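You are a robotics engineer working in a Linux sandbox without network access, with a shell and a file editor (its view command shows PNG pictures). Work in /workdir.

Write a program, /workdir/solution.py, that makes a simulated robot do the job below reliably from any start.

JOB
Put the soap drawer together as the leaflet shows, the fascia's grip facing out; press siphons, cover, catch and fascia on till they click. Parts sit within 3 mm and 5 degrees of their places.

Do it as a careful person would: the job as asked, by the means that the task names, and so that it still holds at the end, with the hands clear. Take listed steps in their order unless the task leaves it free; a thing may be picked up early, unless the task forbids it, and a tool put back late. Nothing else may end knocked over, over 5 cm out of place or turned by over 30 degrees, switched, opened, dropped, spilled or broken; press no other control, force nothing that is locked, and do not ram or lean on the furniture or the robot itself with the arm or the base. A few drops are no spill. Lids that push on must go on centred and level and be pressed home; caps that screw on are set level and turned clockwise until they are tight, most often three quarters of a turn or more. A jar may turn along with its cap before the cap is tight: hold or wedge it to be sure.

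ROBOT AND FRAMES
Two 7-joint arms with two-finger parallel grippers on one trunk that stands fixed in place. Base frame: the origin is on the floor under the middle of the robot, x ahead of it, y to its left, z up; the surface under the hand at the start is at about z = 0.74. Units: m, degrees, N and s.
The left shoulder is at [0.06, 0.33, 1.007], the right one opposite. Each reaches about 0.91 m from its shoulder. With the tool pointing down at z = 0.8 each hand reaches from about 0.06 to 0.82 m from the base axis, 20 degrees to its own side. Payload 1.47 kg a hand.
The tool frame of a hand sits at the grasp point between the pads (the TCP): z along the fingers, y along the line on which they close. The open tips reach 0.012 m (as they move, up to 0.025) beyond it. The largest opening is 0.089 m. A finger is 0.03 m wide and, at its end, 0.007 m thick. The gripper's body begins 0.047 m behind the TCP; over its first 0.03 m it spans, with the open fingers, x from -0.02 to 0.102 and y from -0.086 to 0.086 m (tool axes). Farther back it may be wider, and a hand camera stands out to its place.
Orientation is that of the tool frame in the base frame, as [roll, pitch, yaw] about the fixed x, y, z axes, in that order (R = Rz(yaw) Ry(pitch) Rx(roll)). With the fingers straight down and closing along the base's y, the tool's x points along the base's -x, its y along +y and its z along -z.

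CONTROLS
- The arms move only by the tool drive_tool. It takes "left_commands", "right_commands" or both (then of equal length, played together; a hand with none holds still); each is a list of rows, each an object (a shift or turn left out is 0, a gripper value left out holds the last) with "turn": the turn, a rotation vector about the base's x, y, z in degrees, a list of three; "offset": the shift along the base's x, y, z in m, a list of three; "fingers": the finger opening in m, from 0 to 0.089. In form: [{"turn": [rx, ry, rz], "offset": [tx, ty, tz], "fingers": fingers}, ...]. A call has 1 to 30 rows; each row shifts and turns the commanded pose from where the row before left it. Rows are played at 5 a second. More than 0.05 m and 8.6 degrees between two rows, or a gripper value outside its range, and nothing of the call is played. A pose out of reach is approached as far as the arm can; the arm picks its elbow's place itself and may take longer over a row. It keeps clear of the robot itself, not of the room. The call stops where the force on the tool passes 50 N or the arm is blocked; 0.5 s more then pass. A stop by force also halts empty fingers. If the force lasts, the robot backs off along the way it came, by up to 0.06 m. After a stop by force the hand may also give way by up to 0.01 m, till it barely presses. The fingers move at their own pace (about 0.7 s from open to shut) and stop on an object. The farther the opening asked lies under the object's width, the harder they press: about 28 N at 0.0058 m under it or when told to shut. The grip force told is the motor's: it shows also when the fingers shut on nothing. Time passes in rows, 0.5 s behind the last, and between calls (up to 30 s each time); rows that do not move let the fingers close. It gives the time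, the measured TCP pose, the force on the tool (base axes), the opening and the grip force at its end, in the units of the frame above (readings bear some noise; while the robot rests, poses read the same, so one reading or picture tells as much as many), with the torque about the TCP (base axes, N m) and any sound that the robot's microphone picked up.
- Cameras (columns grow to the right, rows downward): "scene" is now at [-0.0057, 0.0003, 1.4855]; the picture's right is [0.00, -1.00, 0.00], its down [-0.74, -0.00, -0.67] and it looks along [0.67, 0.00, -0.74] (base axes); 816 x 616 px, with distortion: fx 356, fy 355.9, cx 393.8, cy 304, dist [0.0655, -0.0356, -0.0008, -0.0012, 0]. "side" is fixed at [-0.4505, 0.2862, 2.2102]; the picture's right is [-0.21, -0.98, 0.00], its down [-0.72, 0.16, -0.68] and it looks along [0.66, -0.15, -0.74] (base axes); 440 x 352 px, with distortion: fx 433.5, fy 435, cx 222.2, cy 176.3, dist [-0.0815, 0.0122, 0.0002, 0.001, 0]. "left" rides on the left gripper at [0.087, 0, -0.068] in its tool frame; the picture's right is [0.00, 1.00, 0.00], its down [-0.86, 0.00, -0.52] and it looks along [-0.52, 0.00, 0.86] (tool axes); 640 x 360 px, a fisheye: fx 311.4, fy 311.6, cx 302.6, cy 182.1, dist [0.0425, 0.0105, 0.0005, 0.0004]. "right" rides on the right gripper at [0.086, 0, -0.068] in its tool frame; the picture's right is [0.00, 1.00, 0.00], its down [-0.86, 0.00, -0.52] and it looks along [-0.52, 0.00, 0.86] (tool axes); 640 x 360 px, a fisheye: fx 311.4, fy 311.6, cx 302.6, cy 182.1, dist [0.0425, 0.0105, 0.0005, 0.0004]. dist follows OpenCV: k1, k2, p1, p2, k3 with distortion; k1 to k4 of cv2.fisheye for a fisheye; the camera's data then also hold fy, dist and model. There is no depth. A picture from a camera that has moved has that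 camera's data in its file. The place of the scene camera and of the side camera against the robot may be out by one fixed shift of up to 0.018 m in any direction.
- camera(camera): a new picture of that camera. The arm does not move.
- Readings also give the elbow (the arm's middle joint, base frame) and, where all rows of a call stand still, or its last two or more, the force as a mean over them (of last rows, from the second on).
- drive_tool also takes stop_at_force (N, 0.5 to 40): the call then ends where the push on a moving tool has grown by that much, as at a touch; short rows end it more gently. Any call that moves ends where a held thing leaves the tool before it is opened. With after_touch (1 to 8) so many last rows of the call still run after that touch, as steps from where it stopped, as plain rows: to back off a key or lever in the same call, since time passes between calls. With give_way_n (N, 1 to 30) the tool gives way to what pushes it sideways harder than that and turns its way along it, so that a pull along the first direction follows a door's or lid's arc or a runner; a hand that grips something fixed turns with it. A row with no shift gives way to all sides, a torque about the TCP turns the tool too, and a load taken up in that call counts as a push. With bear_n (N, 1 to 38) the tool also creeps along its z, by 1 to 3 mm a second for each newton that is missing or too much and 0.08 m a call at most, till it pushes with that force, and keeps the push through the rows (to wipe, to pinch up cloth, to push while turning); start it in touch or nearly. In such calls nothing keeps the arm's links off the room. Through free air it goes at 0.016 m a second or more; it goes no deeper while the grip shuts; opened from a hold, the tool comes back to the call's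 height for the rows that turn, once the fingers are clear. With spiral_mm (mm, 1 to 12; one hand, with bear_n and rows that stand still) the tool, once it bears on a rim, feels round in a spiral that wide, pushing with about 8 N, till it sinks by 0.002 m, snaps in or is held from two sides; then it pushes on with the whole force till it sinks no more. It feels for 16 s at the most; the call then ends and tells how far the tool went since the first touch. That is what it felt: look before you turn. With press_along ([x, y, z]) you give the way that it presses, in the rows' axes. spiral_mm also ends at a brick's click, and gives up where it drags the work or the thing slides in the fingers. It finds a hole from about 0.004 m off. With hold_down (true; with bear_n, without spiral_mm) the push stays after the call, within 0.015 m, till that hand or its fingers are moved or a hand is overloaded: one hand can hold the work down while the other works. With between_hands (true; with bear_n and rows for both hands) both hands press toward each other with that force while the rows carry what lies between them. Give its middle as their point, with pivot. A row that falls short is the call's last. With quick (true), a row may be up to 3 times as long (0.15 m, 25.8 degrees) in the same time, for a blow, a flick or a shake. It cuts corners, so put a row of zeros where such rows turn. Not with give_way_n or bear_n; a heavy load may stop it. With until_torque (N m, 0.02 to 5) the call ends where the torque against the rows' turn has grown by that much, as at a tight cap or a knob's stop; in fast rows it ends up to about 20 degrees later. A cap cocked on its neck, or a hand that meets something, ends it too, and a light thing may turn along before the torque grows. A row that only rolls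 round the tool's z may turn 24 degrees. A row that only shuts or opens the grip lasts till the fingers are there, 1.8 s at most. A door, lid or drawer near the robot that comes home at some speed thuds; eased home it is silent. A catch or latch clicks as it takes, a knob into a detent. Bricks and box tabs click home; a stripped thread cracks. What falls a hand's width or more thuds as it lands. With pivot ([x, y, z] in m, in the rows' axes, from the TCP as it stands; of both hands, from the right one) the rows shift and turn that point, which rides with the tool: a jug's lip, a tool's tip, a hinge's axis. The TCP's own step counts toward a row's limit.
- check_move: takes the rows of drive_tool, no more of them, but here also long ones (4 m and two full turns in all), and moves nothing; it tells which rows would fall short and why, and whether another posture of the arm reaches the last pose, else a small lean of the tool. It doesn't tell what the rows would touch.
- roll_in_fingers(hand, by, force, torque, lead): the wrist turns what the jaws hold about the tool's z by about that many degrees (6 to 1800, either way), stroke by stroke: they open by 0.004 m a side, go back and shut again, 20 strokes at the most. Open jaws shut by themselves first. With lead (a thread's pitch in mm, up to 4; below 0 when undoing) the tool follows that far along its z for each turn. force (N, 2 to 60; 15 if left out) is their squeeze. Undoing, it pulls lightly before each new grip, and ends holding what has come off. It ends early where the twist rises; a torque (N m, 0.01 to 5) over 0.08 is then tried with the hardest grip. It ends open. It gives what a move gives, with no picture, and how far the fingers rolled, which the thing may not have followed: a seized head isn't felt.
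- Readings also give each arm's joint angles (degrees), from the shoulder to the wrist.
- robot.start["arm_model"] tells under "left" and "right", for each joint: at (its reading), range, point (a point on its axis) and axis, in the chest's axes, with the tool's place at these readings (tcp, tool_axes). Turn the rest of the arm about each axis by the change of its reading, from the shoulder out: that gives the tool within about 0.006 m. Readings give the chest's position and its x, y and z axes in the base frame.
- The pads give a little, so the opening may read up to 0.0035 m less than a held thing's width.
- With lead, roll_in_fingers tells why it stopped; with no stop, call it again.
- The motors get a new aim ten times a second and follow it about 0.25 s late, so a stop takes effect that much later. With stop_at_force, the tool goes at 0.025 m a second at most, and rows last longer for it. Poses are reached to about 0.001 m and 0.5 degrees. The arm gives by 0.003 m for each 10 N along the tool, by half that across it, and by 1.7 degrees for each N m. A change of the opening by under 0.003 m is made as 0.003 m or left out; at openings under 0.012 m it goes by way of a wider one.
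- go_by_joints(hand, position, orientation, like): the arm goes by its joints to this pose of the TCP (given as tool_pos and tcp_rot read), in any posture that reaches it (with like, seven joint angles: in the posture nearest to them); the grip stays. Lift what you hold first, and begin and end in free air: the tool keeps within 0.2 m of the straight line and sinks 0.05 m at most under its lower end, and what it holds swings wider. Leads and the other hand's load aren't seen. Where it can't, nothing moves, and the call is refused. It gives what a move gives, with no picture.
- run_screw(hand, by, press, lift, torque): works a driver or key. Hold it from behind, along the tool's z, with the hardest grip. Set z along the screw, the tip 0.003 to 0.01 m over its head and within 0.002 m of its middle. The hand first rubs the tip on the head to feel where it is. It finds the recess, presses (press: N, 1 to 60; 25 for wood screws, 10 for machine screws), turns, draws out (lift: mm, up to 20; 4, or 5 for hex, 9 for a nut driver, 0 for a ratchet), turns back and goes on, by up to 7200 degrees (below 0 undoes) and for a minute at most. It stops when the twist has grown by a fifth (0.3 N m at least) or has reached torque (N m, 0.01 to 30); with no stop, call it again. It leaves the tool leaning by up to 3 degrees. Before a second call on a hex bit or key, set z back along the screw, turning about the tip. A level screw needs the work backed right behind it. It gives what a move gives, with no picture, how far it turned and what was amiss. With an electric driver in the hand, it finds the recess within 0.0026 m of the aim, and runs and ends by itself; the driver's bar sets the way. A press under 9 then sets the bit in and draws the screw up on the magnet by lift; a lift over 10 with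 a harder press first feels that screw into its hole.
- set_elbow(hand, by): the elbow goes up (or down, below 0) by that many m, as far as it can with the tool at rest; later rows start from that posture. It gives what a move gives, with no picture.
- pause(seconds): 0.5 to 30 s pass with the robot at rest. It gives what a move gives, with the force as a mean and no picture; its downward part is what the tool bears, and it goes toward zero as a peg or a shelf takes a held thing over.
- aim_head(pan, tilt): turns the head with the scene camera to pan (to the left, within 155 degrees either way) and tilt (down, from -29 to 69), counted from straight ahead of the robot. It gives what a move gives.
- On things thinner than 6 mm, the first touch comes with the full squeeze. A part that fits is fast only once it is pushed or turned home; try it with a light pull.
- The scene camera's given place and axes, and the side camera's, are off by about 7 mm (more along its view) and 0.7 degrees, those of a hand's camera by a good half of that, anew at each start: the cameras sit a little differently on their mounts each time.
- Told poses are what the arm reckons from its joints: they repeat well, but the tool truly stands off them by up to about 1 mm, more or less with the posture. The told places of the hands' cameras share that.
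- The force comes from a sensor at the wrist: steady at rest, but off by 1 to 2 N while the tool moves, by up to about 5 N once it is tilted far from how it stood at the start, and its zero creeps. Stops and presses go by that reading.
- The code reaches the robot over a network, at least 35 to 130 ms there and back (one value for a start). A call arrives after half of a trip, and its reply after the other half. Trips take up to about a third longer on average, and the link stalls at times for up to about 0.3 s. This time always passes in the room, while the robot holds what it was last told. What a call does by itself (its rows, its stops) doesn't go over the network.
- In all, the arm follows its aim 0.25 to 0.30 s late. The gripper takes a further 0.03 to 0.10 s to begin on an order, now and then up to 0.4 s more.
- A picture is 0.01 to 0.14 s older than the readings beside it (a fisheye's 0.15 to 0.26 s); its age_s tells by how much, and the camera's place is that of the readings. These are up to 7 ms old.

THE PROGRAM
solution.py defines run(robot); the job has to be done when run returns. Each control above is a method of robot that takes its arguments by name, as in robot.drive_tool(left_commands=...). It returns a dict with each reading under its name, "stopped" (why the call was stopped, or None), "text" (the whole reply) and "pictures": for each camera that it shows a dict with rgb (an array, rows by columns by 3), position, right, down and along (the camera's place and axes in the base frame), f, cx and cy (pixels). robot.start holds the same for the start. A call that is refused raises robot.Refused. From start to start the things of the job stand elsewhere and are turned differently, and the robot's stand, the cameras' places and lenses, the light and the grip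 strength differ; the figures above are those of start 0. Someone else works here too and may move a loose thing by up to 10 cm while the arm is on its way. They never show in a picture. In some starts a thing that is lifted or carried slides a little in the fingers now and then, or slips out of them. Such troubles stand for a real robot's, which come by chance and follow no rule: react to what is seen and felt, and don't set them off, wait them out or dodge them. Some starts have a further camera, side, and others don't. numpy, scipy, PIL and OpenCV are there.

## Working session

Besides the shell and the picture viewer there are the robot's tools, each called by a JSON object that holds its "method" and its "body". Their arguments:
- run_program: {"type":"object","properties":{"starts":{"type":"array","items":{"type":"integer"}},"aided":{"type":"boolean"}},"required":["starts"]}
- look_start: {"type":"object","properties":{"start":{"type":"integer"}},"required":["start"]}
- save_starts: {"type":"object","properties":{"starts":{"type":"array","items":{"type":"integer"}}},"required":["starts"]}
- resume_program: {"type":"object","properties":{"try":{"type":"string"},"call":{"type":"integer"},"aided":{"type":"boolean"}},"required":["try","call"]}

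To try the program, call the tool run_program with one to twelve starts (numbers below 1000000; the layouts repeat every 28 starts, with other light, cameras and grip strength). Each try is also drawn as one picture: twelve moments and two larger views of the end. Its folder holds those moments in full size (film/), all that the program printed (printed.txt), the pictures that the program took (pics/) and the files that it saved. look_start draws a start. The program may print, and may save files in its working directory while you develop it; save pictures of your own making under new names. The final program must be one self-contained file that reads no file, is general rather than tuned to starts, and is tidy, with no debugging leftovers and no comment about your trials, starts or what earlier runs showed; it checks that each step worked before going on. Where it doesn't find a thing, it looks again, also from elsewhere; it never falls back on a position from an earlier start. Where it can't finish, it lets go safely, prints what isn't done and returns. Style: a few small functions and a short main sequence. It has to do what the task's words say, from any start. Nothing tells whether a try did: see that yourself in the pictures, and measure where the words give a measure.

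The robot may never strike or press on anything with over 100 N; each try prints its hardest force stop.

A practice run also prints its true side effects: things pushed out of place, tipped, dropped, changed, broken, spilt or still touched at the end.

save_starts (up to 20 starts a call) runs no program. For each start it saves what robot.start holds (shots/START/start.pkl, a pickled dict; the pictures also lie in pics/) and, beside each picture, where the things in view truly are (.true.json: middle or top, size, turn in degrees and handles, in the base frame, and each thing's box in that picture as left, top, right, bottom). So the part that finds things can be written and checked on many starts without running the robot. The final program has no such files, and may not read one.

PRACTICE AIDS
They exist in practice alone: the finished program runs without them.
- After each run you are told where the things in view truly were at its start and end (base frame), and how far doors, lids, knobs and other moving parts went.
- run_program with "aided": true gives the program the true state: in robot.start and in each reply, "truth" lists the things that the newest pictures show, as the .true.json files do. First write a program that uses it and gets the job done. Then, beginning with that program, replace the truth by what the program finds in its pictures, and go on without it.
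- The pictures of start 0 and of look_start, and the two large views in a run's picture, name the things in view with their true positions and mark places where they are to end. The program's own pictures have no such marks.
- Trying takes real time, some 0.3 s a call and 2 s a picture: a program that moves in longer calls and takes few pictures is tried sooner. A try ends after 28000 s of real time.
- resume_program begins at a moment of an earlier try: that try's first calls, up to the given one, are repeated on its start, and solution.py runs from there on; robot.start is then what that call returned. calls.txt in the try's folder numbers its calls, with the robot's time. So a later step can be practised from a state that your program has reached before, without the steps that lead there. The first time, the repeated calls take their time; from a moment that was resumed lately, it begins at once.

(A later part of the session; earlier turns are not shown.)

```bash
cd /workdir; cat src/d_arm.py src/e_travel.py
```

```text
# ---------------------------------------------------------------- arms

TABLE = 740.0
OPEN = 88.0
CAMERA = (87, 0, -68)


def tip_depth(opening):
    """How far the finger tips reach beyond the TCP; they swing on 55 mm links."""
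    return np.sqrt(55 ** 2 - (opening / 2 - 9) ** 2) - 30


def finger_solids(opening):
    tip, inner = tip_depth(opening), opening / 2
    return [solid * (1, side, 1) for side in (-1, 1)
            for solid in (box(33, (inner - 1, inner + 15), (tip - 45, tip + 1.5)),
                          box(33, (inner - 8, inner + 55), (-90, tip - 33)))]


def hand_balls(opening):
    """Balls (x, y, z, radius) in the tool frame that cover fingers, links, body and camera."""
    tip, inner = tip_depth(opening), opening / 2
    half = [(x, inner + y, tip - z, 0) for x in (-15, 0, 15)
            for y, z in ((0, 0), (7, 0), (13, 11), (0, 22), (13, 25), (14, 38))]
    half += [(0, inner + 12, tip - 47, 14), (0, inner + 27, tip - 57, 12), (0, inner + 40, tip - 68, 12),
             (0, 27, -70, 30), (0, 17, -120, 38)]
    middle = [(0, 0, -70, 30), (0, 0, -170, 42), (0, 0, -215, 50), (0, 0, -260, 50),
              (-45, 0, -100, 24), (90, 0, -82, 21), (58, 0, -105, 10)]
    return np.vstack([half, np.multiply(half, (1, -1, 1, 1)), middle])


def rows_between(a, b, pace):
    """Drive rows for the straight way from pose a to pose b, at `pace` mm a row at most."""
    offset, spin = difference(a, b)
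    count = max(1, int(np.ceil(max(norm(offset) / pace, norm(spin) / 8.4))))
    return [{"offset": (offset / count / 1000).tolist(), "turn": (spin / count).tolist()}] * count


class Arm:
    """One arm: its kinematics, its latest readings and its plain moves."""

    def __init__(self, robot, side, readings):
        self.robot, self.side, self.readings = robot, side, readings
        model = robot.start["arm_model"][side]
        chest = np.eye(4)
        chest[:3, :3] = np.transpose(robot.start["chest axes"])
        chest[:3, 3] = np.multiply(robot.start["chest position"], 1000) - (0, 0, TABLE)
        self.zero, self.limits = np.array(model["at"]), np.array(model["range"])
        self.points = apply(chest, np.multiply(model["point"], 1000))
        self.axes = unit(np.array(model["axis"]) @ chest[:3, :3].T)
        self.flange = chest @ shift(*np.multiply(model["tcp"], 1000))
        self.flange[:3, :3] = chest[:3, :3] @ np.transpose(model["tool_axes"])
        self.shoulder = self.points[0]
        self.table = TABLE
        self.mount = np.eye(4)
        self.table_colour = None
        self.held = None
        self.heard = ""

    @property
    def pose(self):
        pose = shift(*np.multiply(self.readings[self.side + "_tool_pos"], 1000) - (0, 0, self.table))
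        pose[:3, :3] = Rotation.from_euler("xyz", self.readings[self.side + "_tcp_rot"], degrees=True).as_matrix()
        return pose

    @property
    def joints(self):
        return np.array(self.readings[self.side + "_joint angles"])

    @property
    def opening(self):
        return self.readings[self.side + "_width"] * 1000

    @property
    def force(self):
        return np.array(self.readings[self.side + "_wrist_force"])

    def forward(self, joints):
        """The tool poses and the joints' points and axes for rows of joint angles."""
        chain = np.tile(np.eye(4), (len(joints), 1, 1))
        points, axes = [], []
        for point, axis, angles in zip(self.points, self.axes, (joints - self.zero).T):
            points.append(chain[:, :3, :3] @ point + chain[:, :3, 3])
            axes.append(chain[:, :3, :3] @ axis)
            chain[:, :3, :3] = chain[:, :3, :3] @ Rotation.from_rotvec(np.outer(angles, axis), degrees=True).as_matrix()
            chain[:, :3, 3] = points[-1] - chain[:, :3, :3] @ point
        return chain @ self.flange, np.stack(points, 1), np.stack(axes, 1)

    def postures(self, poses):
        """Elbow-up joint angles for the poses, and the strain of each (infinite out of reach)."""
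        out = poses[:, :3, 3] - 150 * poses[:, :3, 2] - self.shoulder
        joints = np.tile([0.0, 20, 0, 100, 0, 70, 0], (len(poses), 1))
        joints[:, 0] = np.degrees(np.arctan2(out[:, 1], out[:, 0])) * self.axes[0, 2]
        reached, _, axes = self.forward(joints)
        sine = (np.cross(reached[:, :3, 0], poses[:, :3, 0]) * axes[:, 6]).sum(1)
        joints[:, 6] = np.degrees(np.arctan2(sine, (reached[:, :3, 0] * poses[:, :3, 0]).sum(1)))
        for step in range(30):
            reached, points, axes = self.forward(joints)
            offset, spin = difference(reached, poses)
            error = np.hstack([offset / 5, spin])
            jacobian = np.dstack([np.radians(np.cross(axes, reached[:, None, :3, 3] - points)) / 5, axes])
            ease = -joints * (0, 0, 0.3, 0, 0.08, 0, 0)
            ease[:, 6] = np.clip(joints[:, 6], -145, 145) - joints[:, 6]
            ease *= step < 24
            error_left = error - np.einsum("nji,nj->ni", jacobian, ease)
            gram = np.swapaxes(jacobian, 1, 2) @ jacobian + 1e-3 * np.eye(6)
            change = ease + (jacobian @ np.linalg.solve(gram, error_left[..., None]))[..., 0]
            joints += change / np.maximum(1, abs(change).max(1, keepdims=True) / 20)
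            joints[:, 3] = np.maximum(joints[:, 3], 38)
            joints[:, 6] = (joints[:, 6] + 180) % 360 - 180
        margin = np.minimum(joints - self.limits[:, 0], self.limits[:, 1] - joints).min(1)
        strain = (np.maximum(0, 70 - joints[:, 3]) / 20) ** 2 + (np.maximum(0, 35 - margin) / 20) ** 2
        strain += (np.maximum(0, 25 - joints[:, 5]) / 40) ** 2 + (joints[:, 4] / 120) ** 2
        strain += (np.maximum(0, 260 - norm(points[:, 5, :2] - self.shoulder[:2], axis=1)) / 50) ** 2
        strain += self.crossing(poses[:, :3, 3])
        return joints, np.where((norm(error, axis=1) < 0.2) & (margin > 10), strain, np.inf)

    def crossing(self, points):
        """The strain of reaching far over to the other arm's side."""
        return (np.maximum(0, -np.sign(self.shoulder[1]) * points[..., 1] - 130) / 70) ** 2

    def link_balls(self, joints):
        """Centres of the balls, 55 mm in radius, that cover forearm and wrist."""
        points = self.forward(joints)[1]
        elbow, wrist, last = points[:, 3], points[:, 5], points[:, 6]
        return np.stack([elbow, (elbow + wrist) / 2, (elbow + 4 * wrist) / 5, wrist, (wrist + last) / 2], 1)

    def call(self, control, **arguments):
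        try:
            reply = getattr(self.robot, control)(**arguments)
        except self.robot.Refused as refusal:
            raise Failed(f"the {self.side} arm's {control} was refused: {refusal}")
        self.readings.update(reply)
        self.heard += " ".join(line for line in reply["text"].splitlines() if "heard" in line)
        if "left the tool" in (reply.get("stopped") or "") and self.held:
            name, self.held = self.held.name, None
            raise Failed(f"the {name} slipped out of the fingers")
        return reply

    def can_follow(self, poses):
        """Asks the robot whether the tool gets through these poses in straight lines."""
        steps = [difference(a, b) for a, b in zip([self.pose, *poses], poses)]
        rows = [{"offset": (offset / 1000).tolist(), "turn": spin.tolist()} for offset, spin in steps]
        try:
            return "fall short" not in self.robot.check_move(**{self.side + "_commands": rows})["text"]
        except self.robot.Refused:
            return False

    def play(self, rows, **options):
        """Plays drive rows; returns why they were stopped, if they were."""
        for first in range(0, len(rows), 30):
            reply = self.call("drive_tool", **{self.side + "_commands": rows[first:first + 30]}, **options)
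            if reply["stopped"]:
                return reply["stopped"]
        return None

    def move(self, *poses, pace=30, opening=None, **options):
        """Goes through the poses in straight lines, and makes sure of having arrived."""
        rows = [row for a, b in zip([self.pose, *poses], poses) for row in rows_between(a, b, pace)]
        if opening is not None:
            rows[0] = {**rows[0], "fingers": opening / 1000}
        stopped = self.play(rows, **options)
        distance, angle = apart(self.pose, poses[-1])
        if stopped or distance > 4 or angle > 2:
            raise Failed(f"the {self.side} hand did not arrive: {stopped or 'it fell short'}")

    def swing(self, pose, joints):
        """Goes to the pose by the joints, in the posture nearest to the given one."""
        self.call("go_by_joints", hand=self.side, like=joints.tolist(),
                  position=((pose[:3, 3] + (0, 0, self.table)) / 1000).tolist(),
                  orientation=Rotation.from_matrix(pose[:3, :3]).as_euler("xyz", degrees=True).tolist())

    def grip(self, opening):
        self.play([{"fingers": float(np.clip(opening, 0, OPEN)) / 1000}])

    def snap(self):
        self.call("pause", seconds=0.5)
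        shot = Shot(self, self.call("camera", camera=self.side)["pictures"][self.side])
        if self.table_colour is None:
            self.table_colour = table_colour(shot)
        return shot


# ---------------------------------------------------------------- getting about

AREA = (270, -560, 1030, 560)
WALL = bounds(UPRIGHT, [box((1040, 1100), 3000, (0, 1000))])
HOVER = 55.0


class Bench:
    """Both arms, and what is known about the things on the table."""

    def __init__(self, robot):
        readings = dict(robot.start)
        self.arms = [Arm(robot, side, readings) for side in ("left", "right")]
        self.poses = {}         # of the things that rest on the table
        self.seated = {}        # of the parts that are in, counted from the shell
        self.sure = set()       # the things of which it is known which way round they lie
        self.doubtful = []      # the seated parts that gave no sign of being home
        self.shunned = []       # tool poses that led to trouble

    def other(self, arm):
        return self.arms[arm is self.arms[0]]

    def boxes(self, *leave_out, margin=0.0):
        poses = {**self.poses, **{name: self.poses["shell"] @ seat for name, seat in self.seated.items()}}
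        return [one for name, pose in poses.items() if name not in leave_out
                for one in bounds(pose, KINDS[name].bulk, margin)]


def room(tools, balls, boxes):
    """For each tool pose, the least distance from the balls to the table and the boxes."""
    centres = apply(tools, balls[:, :3])
    return (np.minimum(gap(centres, boxes), centres[..., 2]) - balls[:, 3]).min(-1)


def load_balls(arm, opening):
    """The balls that cover the hand and what it holds."""
    if not arm.held:
        return np.vstack([hand_balls(opening), hand_balls(arm.opening)])
    points = apply(arm.held.hold, skin(KINDS[arm.held.name].bulk, 22))
    return np.vstack([hand_balls(arm.opening), np.pad(points, ((0, 0), (0, 1)))])


def arm_boxes(arm):
    """The room that an arm takes up as it stands."""
    links = [one for centre in arm.link_balls(arm.joints[None])[0] for one in bounds(shift(*centre), [box(100, 100, 100)])]
    hand = [box(70, 170, (-85, -30)), box((-62, 105), 100, (-280, -60)), *finger_solids(arm.opening)]
    return links + bounds(arm.pose, hand)


def ease(bench, arm, tools, opening, boxes, ways=()):
    """The cost of each tool pose for the arm: infinite if it is out of reach or in the way of something.

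    Each of the ways is a function that gives further poses which have to be fit as well.
    """
    balls = hand_balls(opening)
    balls[balls[:, 3] > 0, 3] += 4
    cost = np.where(room(tools, balls, []) > 0.8, 0.0, np.inf)
    cost[norm(tools[:, :3, 3] - 230 * tools[:, :3, 2] - arm.shoulder, axis=1) > 730] = np.inf
    for poses in (tools, *(way(tools) for way in ways)):
        live = np.flatnonzero(np.isfinite(cost))
        free = room(poses[live], balls, boxes + WALL) if len(live) else np.zeros(0)
        cost[live] += np.where(free > 0, 0.3 * ramp(free, 12, 0), np.inf)
        live = np.flatnonzero(np.isfinite(cost))
        if len(live):
            joints, strain = arm.postures(poses[live])
            strain[gap(arm.link_balls(joints), boxes + WALL).min(1) < 65] = np.inf
            cost[live] += (strain + abs(joints - arm.joints).max(1) / 500) / (1 + len(ways))
    for pose in bench.shunned:
        distance, angle = apart(tools, pose)
        cost += 2 * ((distance < 40) & (angle < 20))
    return cost


def backed(tools, distance=HOVER):
    return tools @ shift(z=-distance)


def lifted(tools, height=HOVER):
    return shift(z=height) @ tools


def line(a, b, spacing=15):
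    """Poses along the straight way from a to b, without a."""
    offset, spin = difference(a, b)
    count = 1 + int(max(norm(offset) / spacing, norm(spin) / 8))
    return [shift(*a[:3, 3] + k / count * offset) @ turn(*k / count * spin) @ shift(*-a[:3, 3]) @ a
            for k in range(1, count + 1)]


def raised(arm, pose, balls, height):
    """The pose lifted till all is that high, and drawn in if the reach asks for it; with its joints."""
    pose = lifted(pose, max(0, height - room(pose, balls, [])))
    inward = unit((arm.shoulder - pose[:3, 3]) * (1, 1, 0))
    poses = np.array([shift(*pull * inward) @ pose for pull in (0, 20, 50, 100)])
    joints, strain = arm.postures(poses)
    best = np.argmin(strain + (0, 2, 4, 6))
    return (poses[best], joints[best]) if np.isfinite(strain[best]) else (None, None)


def routes(bench, arm, goal, opening, floor):
    """Clear ways to the goal, the lowest first: up, across by the joints, and down."""
    start, balls = arm.pose, load_balls(arm, opening)
    boxes = bench.boxes() + WALL + arm_boxes(bench.other(arm))
    least = min(12, room(start, balls, boxes) - 2, max(0, room(goal, balls, boxes) - 2))
    nearby = norm(goal[:2, 3] - start[:2, 3]) < 90
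    for height in [0] * int(nearby) + [floor + more for more in (0, 40, 80, 140, 220)]:
        (first, begin), (last, end) = (raised(arm, pose, balls, height) for pose in (start, goal))
        if first is None or last is None:
            continue
        begin[6] += 360 * np.round((arm.joints[6] - begin[6]) / 360)
        joints = np.linspace(begin, end, 2 + int(abs(end - begin).max() / 15))
        way = [first, *arm.forward(joints)[0][1:-1], last, goal]
        dense = np.array([pose for a, b in zip([start, *way], way) for pose in line(a, b)])
        if room(dense, balls, boxes).min() > least and gap(arm.link_balls(joints), boxes).min() > 55:
            yield [pose for before, pose in zip([start, *way], way) if max(apart(before, pose)) > 0.01] or [goal]


def home(arm):
    return shift(420, np.copysign(590, arm.shoulder[1]), 240) @ turn(z=180) @ DOWN


def follow(arm, ways, opening=None, then=()):
    """Takes the first of the ways that the arm can go, with the poses after it; tells if there was one."""
    for way in ways:
        if len(way) + len(then) <= 30 and arm.can_follow([*way, *then]):
            arm.move(*way, pace=25 if arm.held else 45, opening=opening)
            return True
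    return False


def raise_elbow(arm):
    """Brings the elbow back up, as planning takes it to be; tells whether it is."""
    if abs(arm.joints[2]) > 35 and arm.joints[1] > 0:
        arm.call("set_elbow", hand=arm.side, by=0.2)
    return abs(arm.joints[2]) < 65


def travel(bench, arm, goal, opening=None, floor=85, then=()):
    """Takes the hand to the goal, if need be by way of its home, where it may change its posture."""
    near = apart(arm.pose, goal)[0] < 30
    if near or raise_elbow(arm) or arm.held:
        if follow(arm, routes(bench, arm, goal, opening or arm.opening, floor), opening, then):
            return
    go_home(bench, arm)
    if not follow(arm, routes(bench, arm, goal, opening or arm.opening, floor), opening, then):
        bench.shunned.append(goal)
        raise Failed(f"the {arm.side} hand finds no clear way")


def go_home(bench, arm):
    goal = home(arm)
    raise_elbow(arm)
    if not follow(arm, routes(bench, arm, goal, arm.opening, 130)):
        inward = unit((arm.shoulder - arm.pose[:3, 3]) * (1, 1, 0))
        high = lifted(arm.pose, max(0, 220 - room(arm.pose, load_balls(arm, OPEN), [])))
        if not follow(arm, ([shift(*pull * inward) @ high] for pull in (0, 60, 120, 200))):
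            raise Failed(f"the {arm.side} hand finds no way home")
    elif raise_elbow(arm):
        return
    arm.swing(goal, arm.postures(goal[None])[0][0])


def park(bench, arm):
    if apart(arm.pose, home(arm))[0] > 20:
        go_home(bench, arm)
```

```bash
cd /workdir; cat src/f_find.py src/g_plan.py
```

```text
# ---------------------------------------------------------------- finding things

@dataclass
class Sighting:
    """One way in which a thing may lie, and how well the pictures bear it out."""
    pose: np.ndarray
    support: float
    evidence: float
    score: float


def around(point, radius):
    return (*np.maximum(point[:2] - radius, AREA[:2]), *np.minimum(point[:2] + radius, AREA[2:]))


def recognise(bench, name, shots, area):
    """The distinct ways in which the thing may lie in the area, the likeliest first."""
    kind, known = KINDS[name], bench.poses.get(name)
    boxes = bench.boxes(name, margin=1)
    rough = leaflet_guesses(shots, area) if name == "leaflet" else guesses(kind, shots, area, boxes)
    if name in PLATES and "block" in bench.poses:
        rough += [bench.poses["block"] @ quarter @ slot for quarter in (UPRIGHT, turn(z=90)) for slot in SLOTS]
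    found = []
    for guess in rough if known is None else [known, *rough]:
        pose, support = refine(kind, shots, guess, boxes, (15, 15, 0, 0, 0, 6) if name == "leaflet" else ON_TABLE)
        evidence = hole_evidence(kind, shots, pose, boxes)
        trusted = name in bench.sure and kind.alike(pose, known) or name in PLATES and pose[2, 2] > 0.9
        found.append(Sighting(pose, support, evidence, support + 0.5 * evidence + 0.3 * trusted))
    least = max([0.2, *(one.support - 0.2 for one in found)])
    found = sorted((one for one in found if one.support > least), key=lambda one: -one.score)
    return [one for i, one in enumerate(found) if not any(kind.alike(one.pose, better.pose) for better in found[:i])]


def update(bench, name, shots, area):
    """Notes where the shots show the thing; returns the ways of lying that are still in question."""
    if name in PLATES and "block" in bench.poses:
        update(bench, "block", shots, around(bench.poses["block"][:3, 3], 170))
    found = recognise(bench, name, shots, area)
    found = [one for one in found if one.score > found[0].score - 0.18]
    if found:
        bench.poses[name] = found[0].pose
        (bench.sure.add if len(found) == 1 or not KINDS[name].holes else bench.sure.discard)(name)
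    return found


def look(bench, arms, target, distance, wish):
    """A picture of the target from the easiest place; wish(tools, eyes) adds to the cost of places."""
    boxes, choices = bench.boxes(margin=15), []
    for arm in arms:
        ahead = np.degrees(np.arctan2(*(target - arm.shoulder)[1::-1]))
        options = np.array(list(product((0, 20, 40, 55), range(0, 360, 30), (0, 60, 140))))
        tools = np.array([shift(*target) @ turn(z=ahead) @ turn(y=-lean) @ turn(z=heading) @ DOWN
                          @ shift(z=-distance - more) for lean, heading, more in options])
        eyes = apply(tools, [CAMERA])[:, 0]
        costs = ease(bench, arm, tools, OPEN, boxes) + wish(tools, eyes) + options[:, 0] / 100 + options[:, 2] / 100
        costs += 2 * ramp(unit(eyes - target)[:, 2], 0.6, 0.3) + 3 * ramp(room(tools, hand_balls(OPEN), []), 40, 20)
        costs += 5 * hidden(eyes, target + 25 * unit(eyes - target), [b for b in bench.boxes() if gap(target, [b]) > 8])
        choices.append((costs.min(), arm, tools[costs.argmin()]))
    cost, arm, tool = min(choices, key=lambda choice: choice[0])
    if not np.isfinite(cost):
        raise Failed("there is no place to look from")
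    park(bench, bench.other(arm))
    travel(bench, arm, tool, OPEN)
    return arm.snap()


def novelty(shots):
    """A wish for places unlike those of these shots."""
    return lambda tools, _: sum(2 * ramp(apart(tools, shot.tool)[1], 100, 0) for shot in shots)


def survey(bench, heading=90):
    """Pictures of the whole table from high up."""
    shots = []
    for arm, side in zip(bench.arms, (1, -1)):
        park(bench, bench.other(arm))
        for y in (100, 340):
            travel(bench, arm, shift(570, side * y, 320) @ turn(z=side * heading) @ turn(y=15) @ DOWN, OPEN)
            shots.append(arm.snap())
    return shots


def take_stock(bench, shots, names):
    for name in names:
        bench.poses.pop(name, None)
        bench.sure.discard(name)
    for name in names:
        update(bench, name, shots, AREA)
        bench.sure.discard(name)


def loose(bench):
    return [name for name in KINDS if name not in (*bench.seated, "leaflet", "shell")]


def search(bench, name):
    """Looks all over the table again for a thing that is not where it was."""
    for heading in (90, -90, 150):
        shots = survey(bench, heading)
        update(bench, "shell", shots, AREA)
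        take_stock(bench, shots, loose(bench))
        if name in bench.poses:
            return
    raise Failed(f"the {name} is not to be seen")


def locate(bench, name):
    """Looks at a thing from close by, from more sides if it is not plain which way round it lies."""
    kind, shots, rivals = KINDS[name], [], []
    for _ in range(4):
        if name not in bench.poses:
            search(bench, name)
            shots = []
        target = kind.centre(bench.poses[name])
        normals = [-pose[:3, 2] for pose in [one.pose for one in rivals if not one.evidence] or [bench.poses[name]]]

        def wish(tools, eyes):
            facing = (unit(eyes - target) @ np.transpose(normals)) * bool(kind.holes)
            return novelty(shots)(tools, eyes) - 1.5 * ramp(facing if rivals else abs(facing), 0.3, 0.65).sum(1)

        shots.append(look(bench, bench.arms, target, 50 + 0.55 * kind.size, wish))
        rivals = update(bench, name, shots, around(target, 120 + kind.size / 2))
        if rivals and name in bench.sure and norm(kind.centre(rivals[0].pose) - target) < 40:
            return
        if not rivals and len(shots) > 1 and name != "shell":
            del bench.poses[name]
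    if not rivals:
        raise Failed(f"the {name} is not to be seen")


def calibrate(bench, arm):
    """Finds how the camera truly sits on the hand, from views of the shell's rim from all sides."""
    kind, shots = KINDS["shell"], []
    for _ in range(8):
        shots.append(look(bench, [arm], apply(bench.poses["shell"], [(0, 0, RIM)])[0], 190, novelty(shots)))
        before = bench.poses["shell"]
        if not update(bench, "shell", shots[-1:], around(before[:3, 3], 240)):
            shots.pop()
        elif not kind.alike(before, bench.poses["shell"], 16, 3):
            shots = shots[-1:]
        if len(shots) >= 4 and fit_mount(bench, arm, shots):
            return shots
    raise Failed(f"the {arm.side} camera could not be calibrated")


def fit_mount(bench, arm, shots):
    """Fits the camera's mount, the shell's pose and a little play for each shot; tells if they agree."""
    rough, cameras = bench.poses["shell"], [shot.camera for shot in shots]

    def unpack(x):
        return twist(x[:6] * (5, 5, 7, 0.5, 0.5, 0.5)), rough @ twist([*x[6:9] * (6, 6, 0.5), 0, 0, 2 * x[9]])

    def place(x, i):
        mount, pose = unpack(x)
        return cameras[i] @ inv(cameras[i] @ mount) @ shift(*0.25 * x[10 + 3 * i:13 + 3 * i]) @ pose

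    x, support = fit(KINDS["shell"], shots, place, 10 + 3 * len(shots), [], (14, 10, 7, 5, 3, 3, 1.5, 1.5))
    if support < 0.5 or abs(x).max() > 5:
        return False
    mount, pose = unpack(x)
    arm.mount, arm.table = arm.mount @ mount, arm.table + pose[2, 3]
    bench.poses["shell"] = shift(z=-pose[2, 3]) @ pose
    return True


def get_bearings(bench):
    """Finds the leaflet and the shell, calibrates both cameras on the shell, then finds all the rest."""
    for heading in (90, -90, 150):
        shots = survey(bench, heading)
        take_stock(bench, shots, ["leaflet", "shell"])
        if "shell" in bench.poses and "leaflet" in bench.poses:
            for arm in bench.arms[::-1]:
                calibrate(bench, arm)
            return take_stock(bench, shots, ["leaflet", *loose(bench)])
    raise Failed("the shell and the leaflet are not to be seen")


# ---------------------------------------------------------------- planning

ROUGH = 3.0     # a grasp that costs this much will do to move a part, but not to seat it
RELEASE = 10.0


@dataclass
class Grasp:
    name: str
    tool: np.ndarray        # the tool's pose for the pick
    hold: np.ndarray        # the thing's pose in the tool frame
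    width: float
    opening: float
    cost: float
    origin: np.ndarray = None   # where to put the thing back


@dataclass
class Move:
    cost: float
    arm: Arm
    grasp: Grasp
    target: np.ndarray


def grasps(name, pose):
    """The ways to grip a resting thing from above: plumb or leaning, and square to it or askew."""
    kind, found = KINDS[name], []
    vertical = np.argmax(abs(pose[2, :3]))
    up = np.eye(3)[vertical] * np.sign(pose[2, vertical])
    for axis, side in product({0, 1, 2} - {vertical}, (1, -1)):
        frame = np.eye(4)
        frame[:3, :3] = np.transpose([np.cross(side * np.eye(3)[axis], up), side * np.eye(3)[axis], up])
        handle = apply(inv(frame), kind.solids[-1])
        (length, width, height), middle = np.ptp(handle, axis=0), (handle.min(0) + handle.max(0)) / 2
        depth = min(kind.depth if up[2] > 0 else 26, height - min(2.5, height / 5))
        round_about = kind.symmetry > 2 and vertical == 2
        skews = (0, 14, -14, 30, -30) if kind.size < 150 else (0,)
        for lean, skew in product((0, 15, -15, 28, -28, 35, -35, 45, -45, 58, -58), skews):
            for along in (-15, 65, -65) if length > 100 else {0, 3.5 * np.sign(lean) * (length < 30)}:
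                tip = middle + (along, 0, height / 2 - depth + 15 * abs(np.sin(np.radians(lean))))
                square = frame @ shift(*tip) @ turn(y=lean) @ DOWN @ shift(z=-tip_depth(min(width, OPEN)))
                tool = pose @ frame @ shift(*tip) @ turn(z=skew) @ inv(frame @ shift(*tip)) @ square
                cost = abs(lean) / 40 + 0.7 * (axis != kind.pinch and not round_about) + (abs(along) > 60) * (ROUGH if up[2] > 0 else 0.5)
                cost += (ROUGH + abs(skew) / 20) * (skew != 0 and not round_about)
                opening = min(OPEN, width + 22 + abs(skew) / 2 * (not round_about))
                if width < 76 and depth > 11 * abs(np.sin(np.radians(2 * lean))) * (up[2] > 0):
                    found.append(Grasp(name, tool, inv(square), width, opening, cost))
    return found


def picks(bench, arm, name, pose, goal=None, limit=np.inf):
    """The grasps that the arm can take, the easiest first, with their costs.

    If a goal is given, only those count that keep the hand off the table there.
    """
    kind, found = KINDS[name], []
    own = [] if name == "shell" or kind.symmetry > 2 else bounds(pose, kind.solids)
    boxes = bench.boxes(name, margin=2) + own
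    options = [grasp for grasp in grasps(name, pose) if grasp.cost < limit
               and (goal is None or room(goal @ inv(grasp.hold), hand_balls(grasp.width), []) > 1.5)]
    for opening in {grasp.opening for grasp in options}:
        group = [grasp for grasp in options if grasp.opening == opening]
        costs = ease(bench, arm, np.array([grasp.tool for grasp in group]), opening, boxes, (backed, lifted))
        found += [(cost + grasp.cost, grasp) for cost, grasp in zip(costs, group) if np.isfinite(cost)]
    return sorted(found, key=lambda pick: pick[0])


def placings(bench, arm, grasp, targets, extra):
    """The moves that set a held thing down at the targets; `extra` is added to their costs."""
    boxes = bench.boxes(grasp.name, margin=1)
    costs = extra + ease(bench, arm, targets @ inv(grasp.hold), grasp.width + RELEASE, boxes, (backed, lifted))
    return [Move(cost, arm, grasp, target) for cost, target in zip(costs, targets) if np.isfinite(cost)]


def moves(bench, name, pose, targets, extra=0.0, limit=np.inf):
    """The ways to take a thing from its pose to one of the targets with one hand, the best first."""
    found = []
    for arm in bench.arms if len(targets) else ():
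        options = (placings(bench, arm, grasp, targets, cost + extra)
                   for cost, grasp in picks(bench, arm, name, pose, targets[0], limit))
        found += [move for group in islice(filter(None, options), 3) for move in group]
    return sorted(found, key=lambda move: move.cost)


def plan_insert(bench, name, pose):
    kind = KINDS[name]
    if pose[2, 2] < 0.9 and name not in PLATES:
        return None
    found = moves(bench, name, pose, bench.poses["shell"] @ shift(*kind.seat) @ kind.turns, limit=ROUGH)
    return found[0] if found else None


def leeway(bench, name, poses):
    """How far a thing at each of these poses is from all others, with room kept for the fascia."""
    kept = [KINDS["fascia"].solids[0] + KINDS["fascia"].seat]
    boxes = bench.boxes(name) + ([] if name == "shell" else bounds(bench.poses["shell"], kept))
    return gap(apply(poses, skin(KINDS[name].solids + kept * (name == "shell"), 30)), boxes).min(-1)


def spots(bench, name, rest):
    """Free poses within easy reach for a thing that rests in this way, and how far each is out of the way."""
    kind = KINDS[name]
    grid = np.array(list(product(range(350, 660, 30), range(-480, 481, 30), [0])), float)
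    here = kind.centre(bench.poses.get(name, bench.poses["shell"]))
    reaches = np.array([norm((grid - arm.shoulder)[:, :2], axis=1) for arm in bench.arms])
    costs = norm(grid - here, axis=1) / 500 + ramp(reaches.min(0), 520, 700) + 0.5 * ramp(reaches.max(0), 560, 700)
    costs += 4 * ramp(gap(grid, bench.boxes(name)), 75 + kind.size / 3, 20)
    chosen = []
    while len(chosen) < 12:
        chosen.append((grid[costs.argmin()], costs.min()))
        costs += 3 * ramp(norm(grid - chosen[-1][0], axis=1), 90, 0)
    poses = np.array([kind.resting(rest, x, y, yaw) for (x, y, _), _ in chosen for yaw in range(0, 360, 30)])
    free = leeway(bench, name, poses) > 25
    return poses[free], np.repeat([cost for _, cost in chosen], 12)[free]


def next_cost(bench, name, pose):
    """What the step costs that takes a part on from this pose: to its seat, or up on its feet."""
    if pose[2, 2] > 0.9 or name in PLATES:
        move = plan_insert(bench, name, pose)
        return move.cost if move else np.inf
    goal = None if name == "fascia" else UPRIGHT
    return min((cost for arm in bench.arms for cost, _ in picks(bench, arm, name, pose, goal, ROUGH)), default=np.inf)


def best_onward(bench, name, options):
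    """Of these moves, the one that is best together with the step after it."""
    tried = []
    for move in sorted(options, key=lambda move: move.cost):
        if len(tried) < 30 and sum(np.isfinite(cost) for cost, _ in tried) < 5:
            if not any(KINDS[name].alike(move.target, old.target, 5, 5) for _, old in tried):
                tried.append((move.cost + next_cost(bench, name, move.target), move))
    cost, move = min(tried, key=lambda pair: pair[0], default=(np.inf, None))
    return move if np.isfinite(cost) else None


def plan_transfer(bench, name, rest):
    """A move that leaves a part resting in this way, within easy reach."""
    pose = bench.poses[name]
    limit = ROUGH if rest[2, 2] - pose[2, 2] > 0.5 else np.inf
    return best_onward(bench, name, moves(bench, name, pose, *spots(bench, name, rest), limit))


def awkwardness(bench, poses):
    """How hard the seats are to reach with the shell at each of these poses."""
    total = 0
    for name in ORDER:
        if name not in bench.seated:
            seats = apply(poses, [KINDS[name].seat])[:, 0]
            here = bench.poses.get(name, bench.poses["shell"])[:3, 3]
            nearest = min(bench.arms, key=lambda arm: norm(here - arm.shoulder))
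            total += np.min([(np.maximum(0, norm((seats - arm.shoulder)[:, :2], axis=1) - 620) / 45) ** 2
                             + arm.crossing(seats) + (arm is not nearest) * (9 if name in PLATES else 0.5)
                             for arm in bench.arms], 0)
    return total


def plan_shell(bench):
    """A move that makes the seats clearly easier to reach, if there is one."""
    pose = bench.poses["shell"]
    now = awkwardness(bench, pose[None])[0] + 20 * (leeway(bench, "shell", pose) < 8)
    poses = np.array([shift(x, y) @ turn(z=yaw) @ shift(*-pose[:3, 3]) @ pose for x, y, yaw in
                      product(range(420, 700, 30), range(-240, 421, 30), range(-180, 180, 30))])
    distance, angle = apart(poses, pose)
    costs = awkwardness(bench, poses) + distance / 200 + angle / 150
    for i in np.flatnonzero(costs < now - 2):
        free = leeway(bench, "shell", poses[i])
        costs[i] += ramp(free, 90, 25) if free > 25 else np.inf
    best = [i for i in np.argsort(costs)[:60] if costs[i] < now - 2]
    found = moves(bench, "shell", pose, poses[best], costs[best])
    return found[0] if found else None


def hands_apart(first, second):
    """The gap between the hands of two grasps on one thing."""
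    a, b = (hand_balls(grasp.opening) for grasp in (first, second))
    distances = norm(apply(inv(first.hold), a[:, :3])[:, None] - apply(inv(second.hold), b[:, :3]), axis=-1)
    return (distances - a[:, None, 3] - b[:, 3]).min()


def plan_handover(bench, name):
    """One move up to a meeting place, and one by the other hand from there to a standing pose."""
    meetings = np.array([shift(x, y, 190) @ turn(z=yaw) @ turn(x=roll) for x, y, yaw, roll in
                         product((450, 540), (-80, 0, 80), range(0, 360, 30), (35, 55))])
    boxes, options = bench.boxes(name, margin=20), []
    targets, extra = spots(bench, name, UPRIGHT)
    for giver in bench.arms:
        taker = bench.other(giver)
        takes = [(grasp, ease(bench, taker, meetings @ inv(grasp.hold), grasp.opening, boxes, (backed,)))
                 for grasp in grasps(name, UPRIGHT) if grasp.cost < 0.4]
        for cost, first in picks(bench, giver, name, bench.poses[name])[:8]:
            giving = cost + ease(bench, giver, meetings @ inv(first.hold), OPEN, boxes, (backed,))
            for second, taking in takes:
                costs = giving + taking + second.cost
                if np.isfinite(costs.min()) and hands_apart(first, second) > 12:
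                    options.append((Move(costs.min(), giver, first, meetings[costs.argmin()]), second))
    for up, second in sorted(options, key=lambda option: option[0].cost)[:4]:
        down = best_onward(bench, name, placings(bench, bench.other(up.arm), second, targets, extra))
        if down:
            return up, down
    return None


def plan_drag(bench, name):
    """An arm, a tool pose that presses on the top of a far part, and the shift that draws it nearer."""
    kind, pose, options = KINDS[name], bench.poses[name], []
    corners = kind.solids[-1]
    points = apply(pose, skin([kind.middle + (corners - kind.middle) * np.clip(1 - 28 / np.ptp(corners, axis=0), 0, 1)], 25))
    points[:, 2] = apply(pose, corners)[:, 2].max()
    boxes = bench.boxes(name, margin=4)
    for arm, swerve, length in product(bench.arms, (0, 30, -30, 60, -60), (110, 70)):
        ahead = np.degrees(np.arctan2(*(kind.centre(pose) - arm.shoulder)[1::-1]))
        pull = turn(z=ahead + swerve) @ shift(-length) @ turn(z=-ahead - swerve)
        swept = np.vstack([apply(step, skin(kind.solids, 20)) for step in line(pose, pull @ pose)[1:]])
        if gap(swept, boxes).min() > min(0, gap(apply(pose, skin(kind.solids, 20)), boxes).min()):
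            tools = np.array([shift(*point) @ turn(z=ahead) @ turn(y=-lean) @ turn(z=heading) @ DOWN @ shift(z=-25)
                              for point, lean, heading in product(np.unique(points.round(), axis=0), (25, 40, 52), (90, -90))])
            costs = ease(bench, arm, tools, 0, boxes, (backed, lambda poses: pull @ poses))
            costs += abs(swerve) / 40 + 40 / length
            options.append((costs.min(), arm, tools[costs.argmin()], pull))
    best = min(options, key=lambda option: option[0], default=[np.inf])
    return best[1:] if np.isfinite(best[0]) else None
```

```bash
cd /workdir; cat src/h_job.py; cat dev/off.py
```

```text
# ---------------------------------------------------------------- handling

SETTLED = (0.4, 1, 0.3, 0.7, 0.5, 1)
SLID = (3, 1, 3, 0.7, 4, 1)
UNDER_HAND = (3, 3, 0.7, 0.3, 0.3, 2)
NUDGES = [(0, 0), (2, 0), (-2, 0), (0, 1.5), (0, -1.5), (4, 0), (-4, 0)]


def touch(arm, goal, force, pace=1.0):
    """Goes slowly toward the goal till something pushes back; tells whether it did."""
    return bool(arm.play(rows_between(arm.pose, goal, pace), stop_at_force=force))


def back_off(arm, distance=HOVER):
    arm.play(rows_between(arm.pose, backed(arm.pose, distance), 14))


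def close_on(arm, grasp, origin):
    arm.grip(0)
    if abs(arm.opening - grasp.width) > 4.5:
        raise Failed(f"the fingers missed the {grasp.name}")
    arm.held = replace(grasp, origin=origin)


def check_hold(arm, shot):
    """Makes sure that the part is still in the fingers, and notes how it has slid in them."""
    held, kind = arm.held, KINDS[arm.held.name]
    if arm.opening < held.width - 5:
        arm.held = None
        raise Failed(f"the {held.name} slipped out of the fingers")
    pose, support = refine(kind, [shot], shot.tool @ held.hold, [], SETTLED, shot.tool)
    for x, z, angle in [(0, 0, 0)] if support > 0.6 else product((0, 6, -6), (0, 7), (0, 12, -12)):
        guess = shot.tool @ shift(x, 0, z + 12) @ turn(y=angle) @ shift(z=-12) @ held.hold
        other, better = refine(kind, [shot], guess, [], SLID, shot.tool)
        distance, spin = apart(other, shot.tool @ held.hold)
        if better > support + 0.04 + spin / 200 and (distance > 2.5 or spin > 3.5):
            pose, support = other, better
    if support < 0.25:
        raise Failed(f"the {held.name} does not sit in the fingers as it should")
    held.hold = inv(shot.tool) @ pose


def pick(bench, arm, grasp):
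    """Looks once more from just above, grips the thing and lifts it."""
    name, kind, planned = grasp.name, KINDS[grasp.name], bench.poses[grasp.name]
    hover = backed(grasp.tool)
    park(bench, bench.other(arm))
    opening = OPEN if room(hover, hand_balls(OPEN), bench.boxes()) > 12 else grasp.opening
    travel(bench, arm, hover, opening, then=[grasp.tool])
    seen = update(bench, name, [arm.snap()], around(kind.centre(planned), 120 + kind.size / 2))
    if not seen or not kind.alike(planned, seen[0].pose, 8, 12):
        raise Failed(f"the {name} is not where it was")
    pose = min(seen[0].pose @ kind.turns, key=lambda one: apart(one, planned)[1])
    tool = pose @ inv(planned) @ grasp.tool
    arm.move(backed(tool, 30), opening=grasp.opening)
    arm.move(tool, pace=4, stop_at_force=8)
    close_on(arm, grasp, pose)
    del bench.poses[name]
    arm.move(lifted(arm.pose, 25), pace=8)


def let_go(arm):
    """Opens the fingers a little and draws them back."""
    arm.grip(arm.opening + RELEASE)
    arm.held = None
    back_off(arm)


def put_down(bench, arm, target):
    name, tool = arm.held.name, target @ inv(arm.held.hold)
    travel(bench, arm, lifted(tool, 35), floor=15 if name == "shell" else 85, then=[tool])
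    if name != "shell":
        check_hold(arm, arm.snap())
    tool = target @ inv(arm.held.hold)
    if room(tool, hand_balls(arm.opening), []) < -1:
        raise Failed(f"the {name} has slid too far in the fingers")
    arm.move(lifted(tool, 20))
    touch(arm, lifted(tool, 5), 6, 4) or touch(arm, lifted(tool, -2), 3)
    if arm.pose[2, 3] > tool[2, 3] + (20 if name == "shell" else 8):
        raise Failed(f"something is in the way of the {name}")
    let_go(arm)
    bench.poses[name] = target


def carry_out(bench, move):
    pick(bench, move.arm, move.grasp)
    put_down(bench, move.arm, move.target)


def hand_over(bench, up, down):
    """One hand lifts the part and holds it out; the other takes it and stands it on the table."""
    giver, taker = up.arm, down.arm
    pick(bench, giver, up.grasp)
    travel(bench, giver, up.target @ inv(giver.held.hold))
    check_hold(giver, giver.snap())
    pose = giver.pose @ giver.held.hold
    travel(bench, taker, backed(pose @ inv(down.grasp.hold)), OPEN, then=[pose @ inv(down.grasp.hold)])
    pose, support = refine(KINDS[up.grasp.name], [taker.snap()], pose, arm_boxes(giver), (3, 2, 2, 1, 2, 1), pose)
    if support < 0.3:
        raise Failed(f"the {up.grasp.name} is not where it should be held out")
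    taker.move(pose @ inv(down.grasp.hold), opening=down.grasp.opening, pace=5, stop_at_force=8)
    close_on(taker, down.grasp, down.target)
    let_go(giver)
    back_off(giver, 30)
    park(bench, giver)
    put_down(bench, taker, down.target)


def drag(bench, name, arm, tool, pull):
    """Presses lightly on the top of a part that is too far off to be gripped, and draws it nearer."""
    park(bench, bench.other(arm))
    travel(bench, arm, lifted(tool, 30), 0, then=[tool, pull @ tool])
    arm.move(lifted(tool, 10))
    if not touch(arm, lifted(tool, -10), 5):
        raise Failed(f"the {name} was not felt")
    arm.move(pull @ lifted(arm.pose, -1.5), pace=8)
    back_off(arm)
    bench.poses[name] = pull @ bench.poses[name]


def line_up(bench, arm, seat):
    """Holds the part just over its seat, by pictures of the rim and the part; returns the tool's goal."""
    height = RIM + 9 - seat[2, 3]
    for attempt in range(6):
        goal = bench.poses["shell"] @ seat @ inv(arm.held.hold)
        if attempt and apart(arm.pose, lifted(goal, height))[0] < 3:
            arm.move(lifted(goal, height))
            return goal
        travel(bench, arm, lifted(goal, height), then=[goal])
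        shot = arm.snap()
        check_hold(arm, shot)
        boxes = bounds(arm.pose @ arm.held.hold, KINDS[arm.held.name].solids, 2) + bench.boxes(*bench.poses, margin=2)
        shell, support = refine(KINDS["shell"], [shot], bench.poses["shell"], boxes, UNDER_HAND)
        if support < 0.5:
            raise Failed("the shell is not where it was")
        bench.poses["shell"] = shell
    raise Failed(f"the {arm.held.name} does not settle over its seat")


def lower_in(bench, arm, seat):
    """Lowers the part into its seat, feeling round a little if it catches on the way."""
    for along, across in NUDGES:
        goal = line_up(bench, arm, seat)
        sideways = goal[:3, 1] * (1, 1, 0)
        goal = shift(*along * np.cross(sideways, (0, 0, 1)) + across * sideways) @ goal
        arm.move(lifted(goal, arm.pose[2, 3] - goal[2, 3]))
        touch(arm, lifted(goal, 6), 7, 4) or touch(arm, lifted(goal, -4), 5)
        if arm.pose[2, 3] < goal[2, 3] + 4:
            return
        arm.move(lifted(goal, RIM + 9 - seat[2, 3]), pace=10)
    raise Failed(f"the {arm.held.name} does not go into its seat")


def press(arm, forces):
    """Presses down, harder each time, till a click has been heard; tells whether it has."""
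    for force in forces:
        if "snap" not in arm.heard:
            touch(arm, lifted(arm.pose, -2 - force / 3), force)
    return "snap" in arm.heard


def press_on_top(arm, top):
    """Presses on a point with the tips of the shut fingers; tells whether that gave a click."""
    arm.grip(0)
    tips = apply(arm.pose, box(30, 0, (tip_depth(0),) * 2))
    tool = shift(*top - tips[tips[:, 2] < tips[:, 2].min() + 3].mean(0)) @ arm.pose
    arm.move(lifted(tool, 25), lifted(tool, 5), pace=10)
    touch(arm, lifted(tool, -6), 4)
    if not press(arm, (25, 40)):
        arm.play(rows_between(arm.pose, lifted(arm.pose, -16), 0.8))
    arm.play(rows_between(arm.pose, lifted(tool, 40), 10))
    return "snap" in arm.heard


def sits(bench, arm, name, seat):
    """Whether a picture shows the part in its seat."""
    kind, pose = KINDS[name], bench.poses["shell"] @ seat
    seen, support = refine(kind, [arm.snap()], pose, bench.boxes(name), (1, 1, 2, 1, 1, 1))
    return support > 0.25 and kind.alike(pose, seen, 3.5, 5)


def insert(bench, move):
    arm, name, kind = move.arm, move.grasp.name, KINDS[move.grasp.name]
    seat = inv(bench.poses["shell"]) @ move.target
    pick(bench, arm, move.grasp)
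    arm.heard = ""
    lower_in(bench, arm, seat)
    clicked = kind.clicks and press(arm, (14, 24, 34))
    let_go(arm)
    top = apply(bench.poses["shell"] @ seat, [(0, 0, kind.solids[-1][:, 2].max())])[0]
    bench.seated[name] = seat
    if not (clicked or press_on_top(arm, top) if kind.clicks else sits(bench, arm, name, seat)):
        bench.doubtful.append(name)


# ---------------------------------------------------------------- the job

def advance(bench, name):
    """Takes a part one step nearer to its seat."""
    locate(bench, name)
    pose = bench.poses[name]
    if move := plan_insert(bench, name, pose):
        return insert(bench, move)
    if name == "fascia" and pose[2, 2] < 0.9:
        if name in bench.sure and (pair := plan_handover(bench, name)):
            return hand_over(bench, *pair)
    elif name in bench.sure and (move := plan_transfer(bench, name, UPRIGHT)):
        return carry_out(bench, move)
    if move := plan_transfer(bench, name, KINDS[name].rests[0]):
        return carry_out(bench, move)
    if plan := plan_drag(bench, name):
        return drag(bench, name, *plan)
    raise Failed(f"there is no way to take the {name}")


def set_down(bench, arm):
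    """Puts a held thing back where it was taken, or else lowers it where the hand is."""
    try:
        put_down(bench, arm, arm.held.origin)
    except Failed:
        if arm.held:
            touch(arm, lifted(arm.pose, -room(arm.pose, load_balls(arm, OPEN), []) - 2), 4, 4)
            let_go(arm)


def recover(bench, name):
    """Frees both hands after a failure, and notes where to look for a thing that was dropped."""
    holder = min(bench.arms, key=lambda arm: room(arm.pose, hand_balls(OPEN), bench.boxes()) + arm.opening)
    for arm in sorted(bench.arms, key=lambda arm: bool(arm.held)):
        if arm.held:
            set_down(bench, arm)
        elif room(arm.pose, hand_balls(arm.opening), bench.boxes() + arm_boxes(bench.other(arm))) < 45:
            let_go(arm)
    if name not in (*bench.poses, *bench.seated):
        bench.poses[name] = KINDS[name].resting(KINDS[name].rests[0], *holder.pose[:2, 3])
        bench.sure.discard(name)


def persist(bench, name, step, done):
    """Repeats a step till it is done, looking afresh at the shell after each failure."""
    failed = False
    for _ in range(10):
        try:
            if failed:
                locate(bench, "shell")
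            failed = False
            step(bench, name)
            if done():
                return
        except Failed as problem:
            print(f"Trying again, as {problem}.")
            failed = True
            recover(bench, name)
    raise Failed(f"the {name} could not be put in place")


def bring_near(bench, name):
    if move := plan_shell(bench):
        carry_out(bench, move)
        locate(bench, name)


def run(robot):
    bench = Bench(robot)
    try:
        get_bearings(bench)
        persist(bench, "shell", bring_near, lambda: True)
        for name in ORDER:
            persist(bench, name, advance, lambda: name in bench.seated)
        for arm in bench.arms:
            park(bench, arm)
    except Failed as problem:
        print(f"Stopping, as {problem}.")
    missing = [name for name in ORDER if name not in bench.seated or name in bench.doubtful]
    print("Not home: " + ", ".join(missing) if missing else "The soap drawer is together.")
"""offline harness"""
import glob,pickle,sys,time,json
_src=''.join(open(f).read() for f in sorted(glob.glob('/workdir/src/[a-z]_*.py')))
open('/tmp/all_src.py','w').write(_src)
exec(compile(_src,'/tmp/all_src.py','exec'))
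np.set_printoptions(precision=2,suppress=True,linewidth=170)
def pz(T):
    return '(%.1f %.1f %.1f | %.1f %.1f %.1f)'%(*T[:3,3],*Rotation.from_matrix(T[:3,:3]).as_euler('xyz',degrees=True))
class FakeRobot:
    class Refused(Exception): pass
    def __init__(s,start): s.start=start
def start_of(n): return pickle.load(open(f'/workdir/shots/{n%28}/start.pkl','rb'))
def truth_of(n):
    t={}
    for f in glob.glob(f'/workdir/shots/{n%28}/pics/*.true.json'):
        j=json.load(open(f))
        for o in (j if isinstance(j,list) else j.get('things',j)): t[o['name']]=o
    return t
TN={'shell':'soap drawer shell','gate':'liquid gate','divider':'prewash divider','blue siphon':'blue siphon','green siphon':'green siphon','cover':'softener cover','catch':'release catch','fascia':'drawer fascia','block':'slotted block'}
def load(run):
    run=run if '/' in run else '/workdir/runs/'+run
    L=pickle.load(open(run+'/log.pkl','rb'))
    n=int(run.split('start')[-1])
    rb=FakeRobot(start_of(n)); shots=[]; col={}
    for v in L:
        a=Arm(rb,v['cam'],v['state'])
        if 'mount' in v: a.mount=v['mount']; a.table=v['table']
        s=Shot(a,v['pic']); s.tag=v.get('tag'); s.log=v
        if v.get('colour') is not None: a.table_colour=v['colour']
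        else: a.table_colour=col.setdefault(v['cam'],table_colour(s))
        shots.append(s)
    return shots
def start_shots(n):
    st=start_of(n); rb=FakeRobot(st); out=[]
    for side in('left','right'):
        a=Arm(rb,side,st); s=Shot(a,st['pictures'][side]); a.table_colour=table_colour(s); out.append(s)
    return out
def mont(ims,cols,out='/tmp/a.png',sc=1):
    ims=[i if i.ndim==3 else np.dstack([i]*3) for i in ims]
    ims=[cv2.resize(i,None,fx=sc,fy=sc,interpolation=cv2.INTER_CUBIC) if sc!=1 else i for i in ims]
    h=max(i.shape[0] for i in ims); w=max(i.shape[1] for i in ims)
    rows=-(-len(ims)//cols)
    M=np.zeros((h*rows,w*cols,3),np.uint8)
    for k,i in enumerate(ims):
        M[k//cols*h:k//cols*h+i.shape[0],k%cols*w:k%cols*w+i.shape[1]]=np.clip(i,0,255)
    cv2.imwrite(out,M[...,::-1])
def draw(shot,items,sc=1,crop=None,boxes=()):
    im=cv2.resize(shot.rgb,None,fx=sc,fy=sc,interpolation=cv2.INTER_CUBIC); px=[]
    for kind,pose in items:
        m=measure(shot,kind,pose,boxes,3)
        if m is None: continue
        for p,c in zip(m[1],m[4]):
            cv2.circle(im,tuple(np.int32(np.round(((p+0.5)*sc-0.5)*16))),12,(255,255*float(c),0),-1,cv2.LINE_8,4)
        px.append(m[1])
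    if crop and px:
        c=(np.vstack(px).min(0)+np.vstack(px).max(0))/2*sc
        x,y=np.clip(c-np.array(crop)/2,0,np.array(im.shape[1::-1])-crop).astype(int)
        im=im[y:y+crop[1],x:x+crop[0]]
    return im
def rectified(shot,area,cell,z=0):
    x,y=np.meshgrid(np.arange(area[0],area[2],cell),np.arange(area[1],area[3],cell))
    p=shot.project(np.stack([x.ravel(),y.ravel(),0*x.ravel()+z],1)).reshape(*x.shape,2).astype(np.float32)
    return cv2.remap(shot.rgb,p[...,0],p[...,1],cv2.INTER_LINEAR)
def true_pose(name,truth):
    o=[o for o in truth or [] if o['name']==TN.get(name)]
    if not o: return None
    o=o[0]; k=KINDS[name]; x,y,z=np.array(o['centre'])*1000-(0,0,740); yaw=o['yaw']
    if name=='shell': return shift(x,y)@turn(z=yaw)@shift(0,12,0)
    if name=='block': return shift(x,y)@turn(z=yaw+90)
    if name in PLATES: return shift(x,y,4)@turn(z=yaw) if o['tilt']<5 and abs(z-38)<2 else None
    if o['tilt']<3 and abs(z-k.middle[2])<2: return k.resting(UPRIGHT,x,y,yaw)
    if abs(o['tilt']-88)<4 and z<14: return k.resting(k.rests[0],x,y,yaw+90*('siphon' in name))
```

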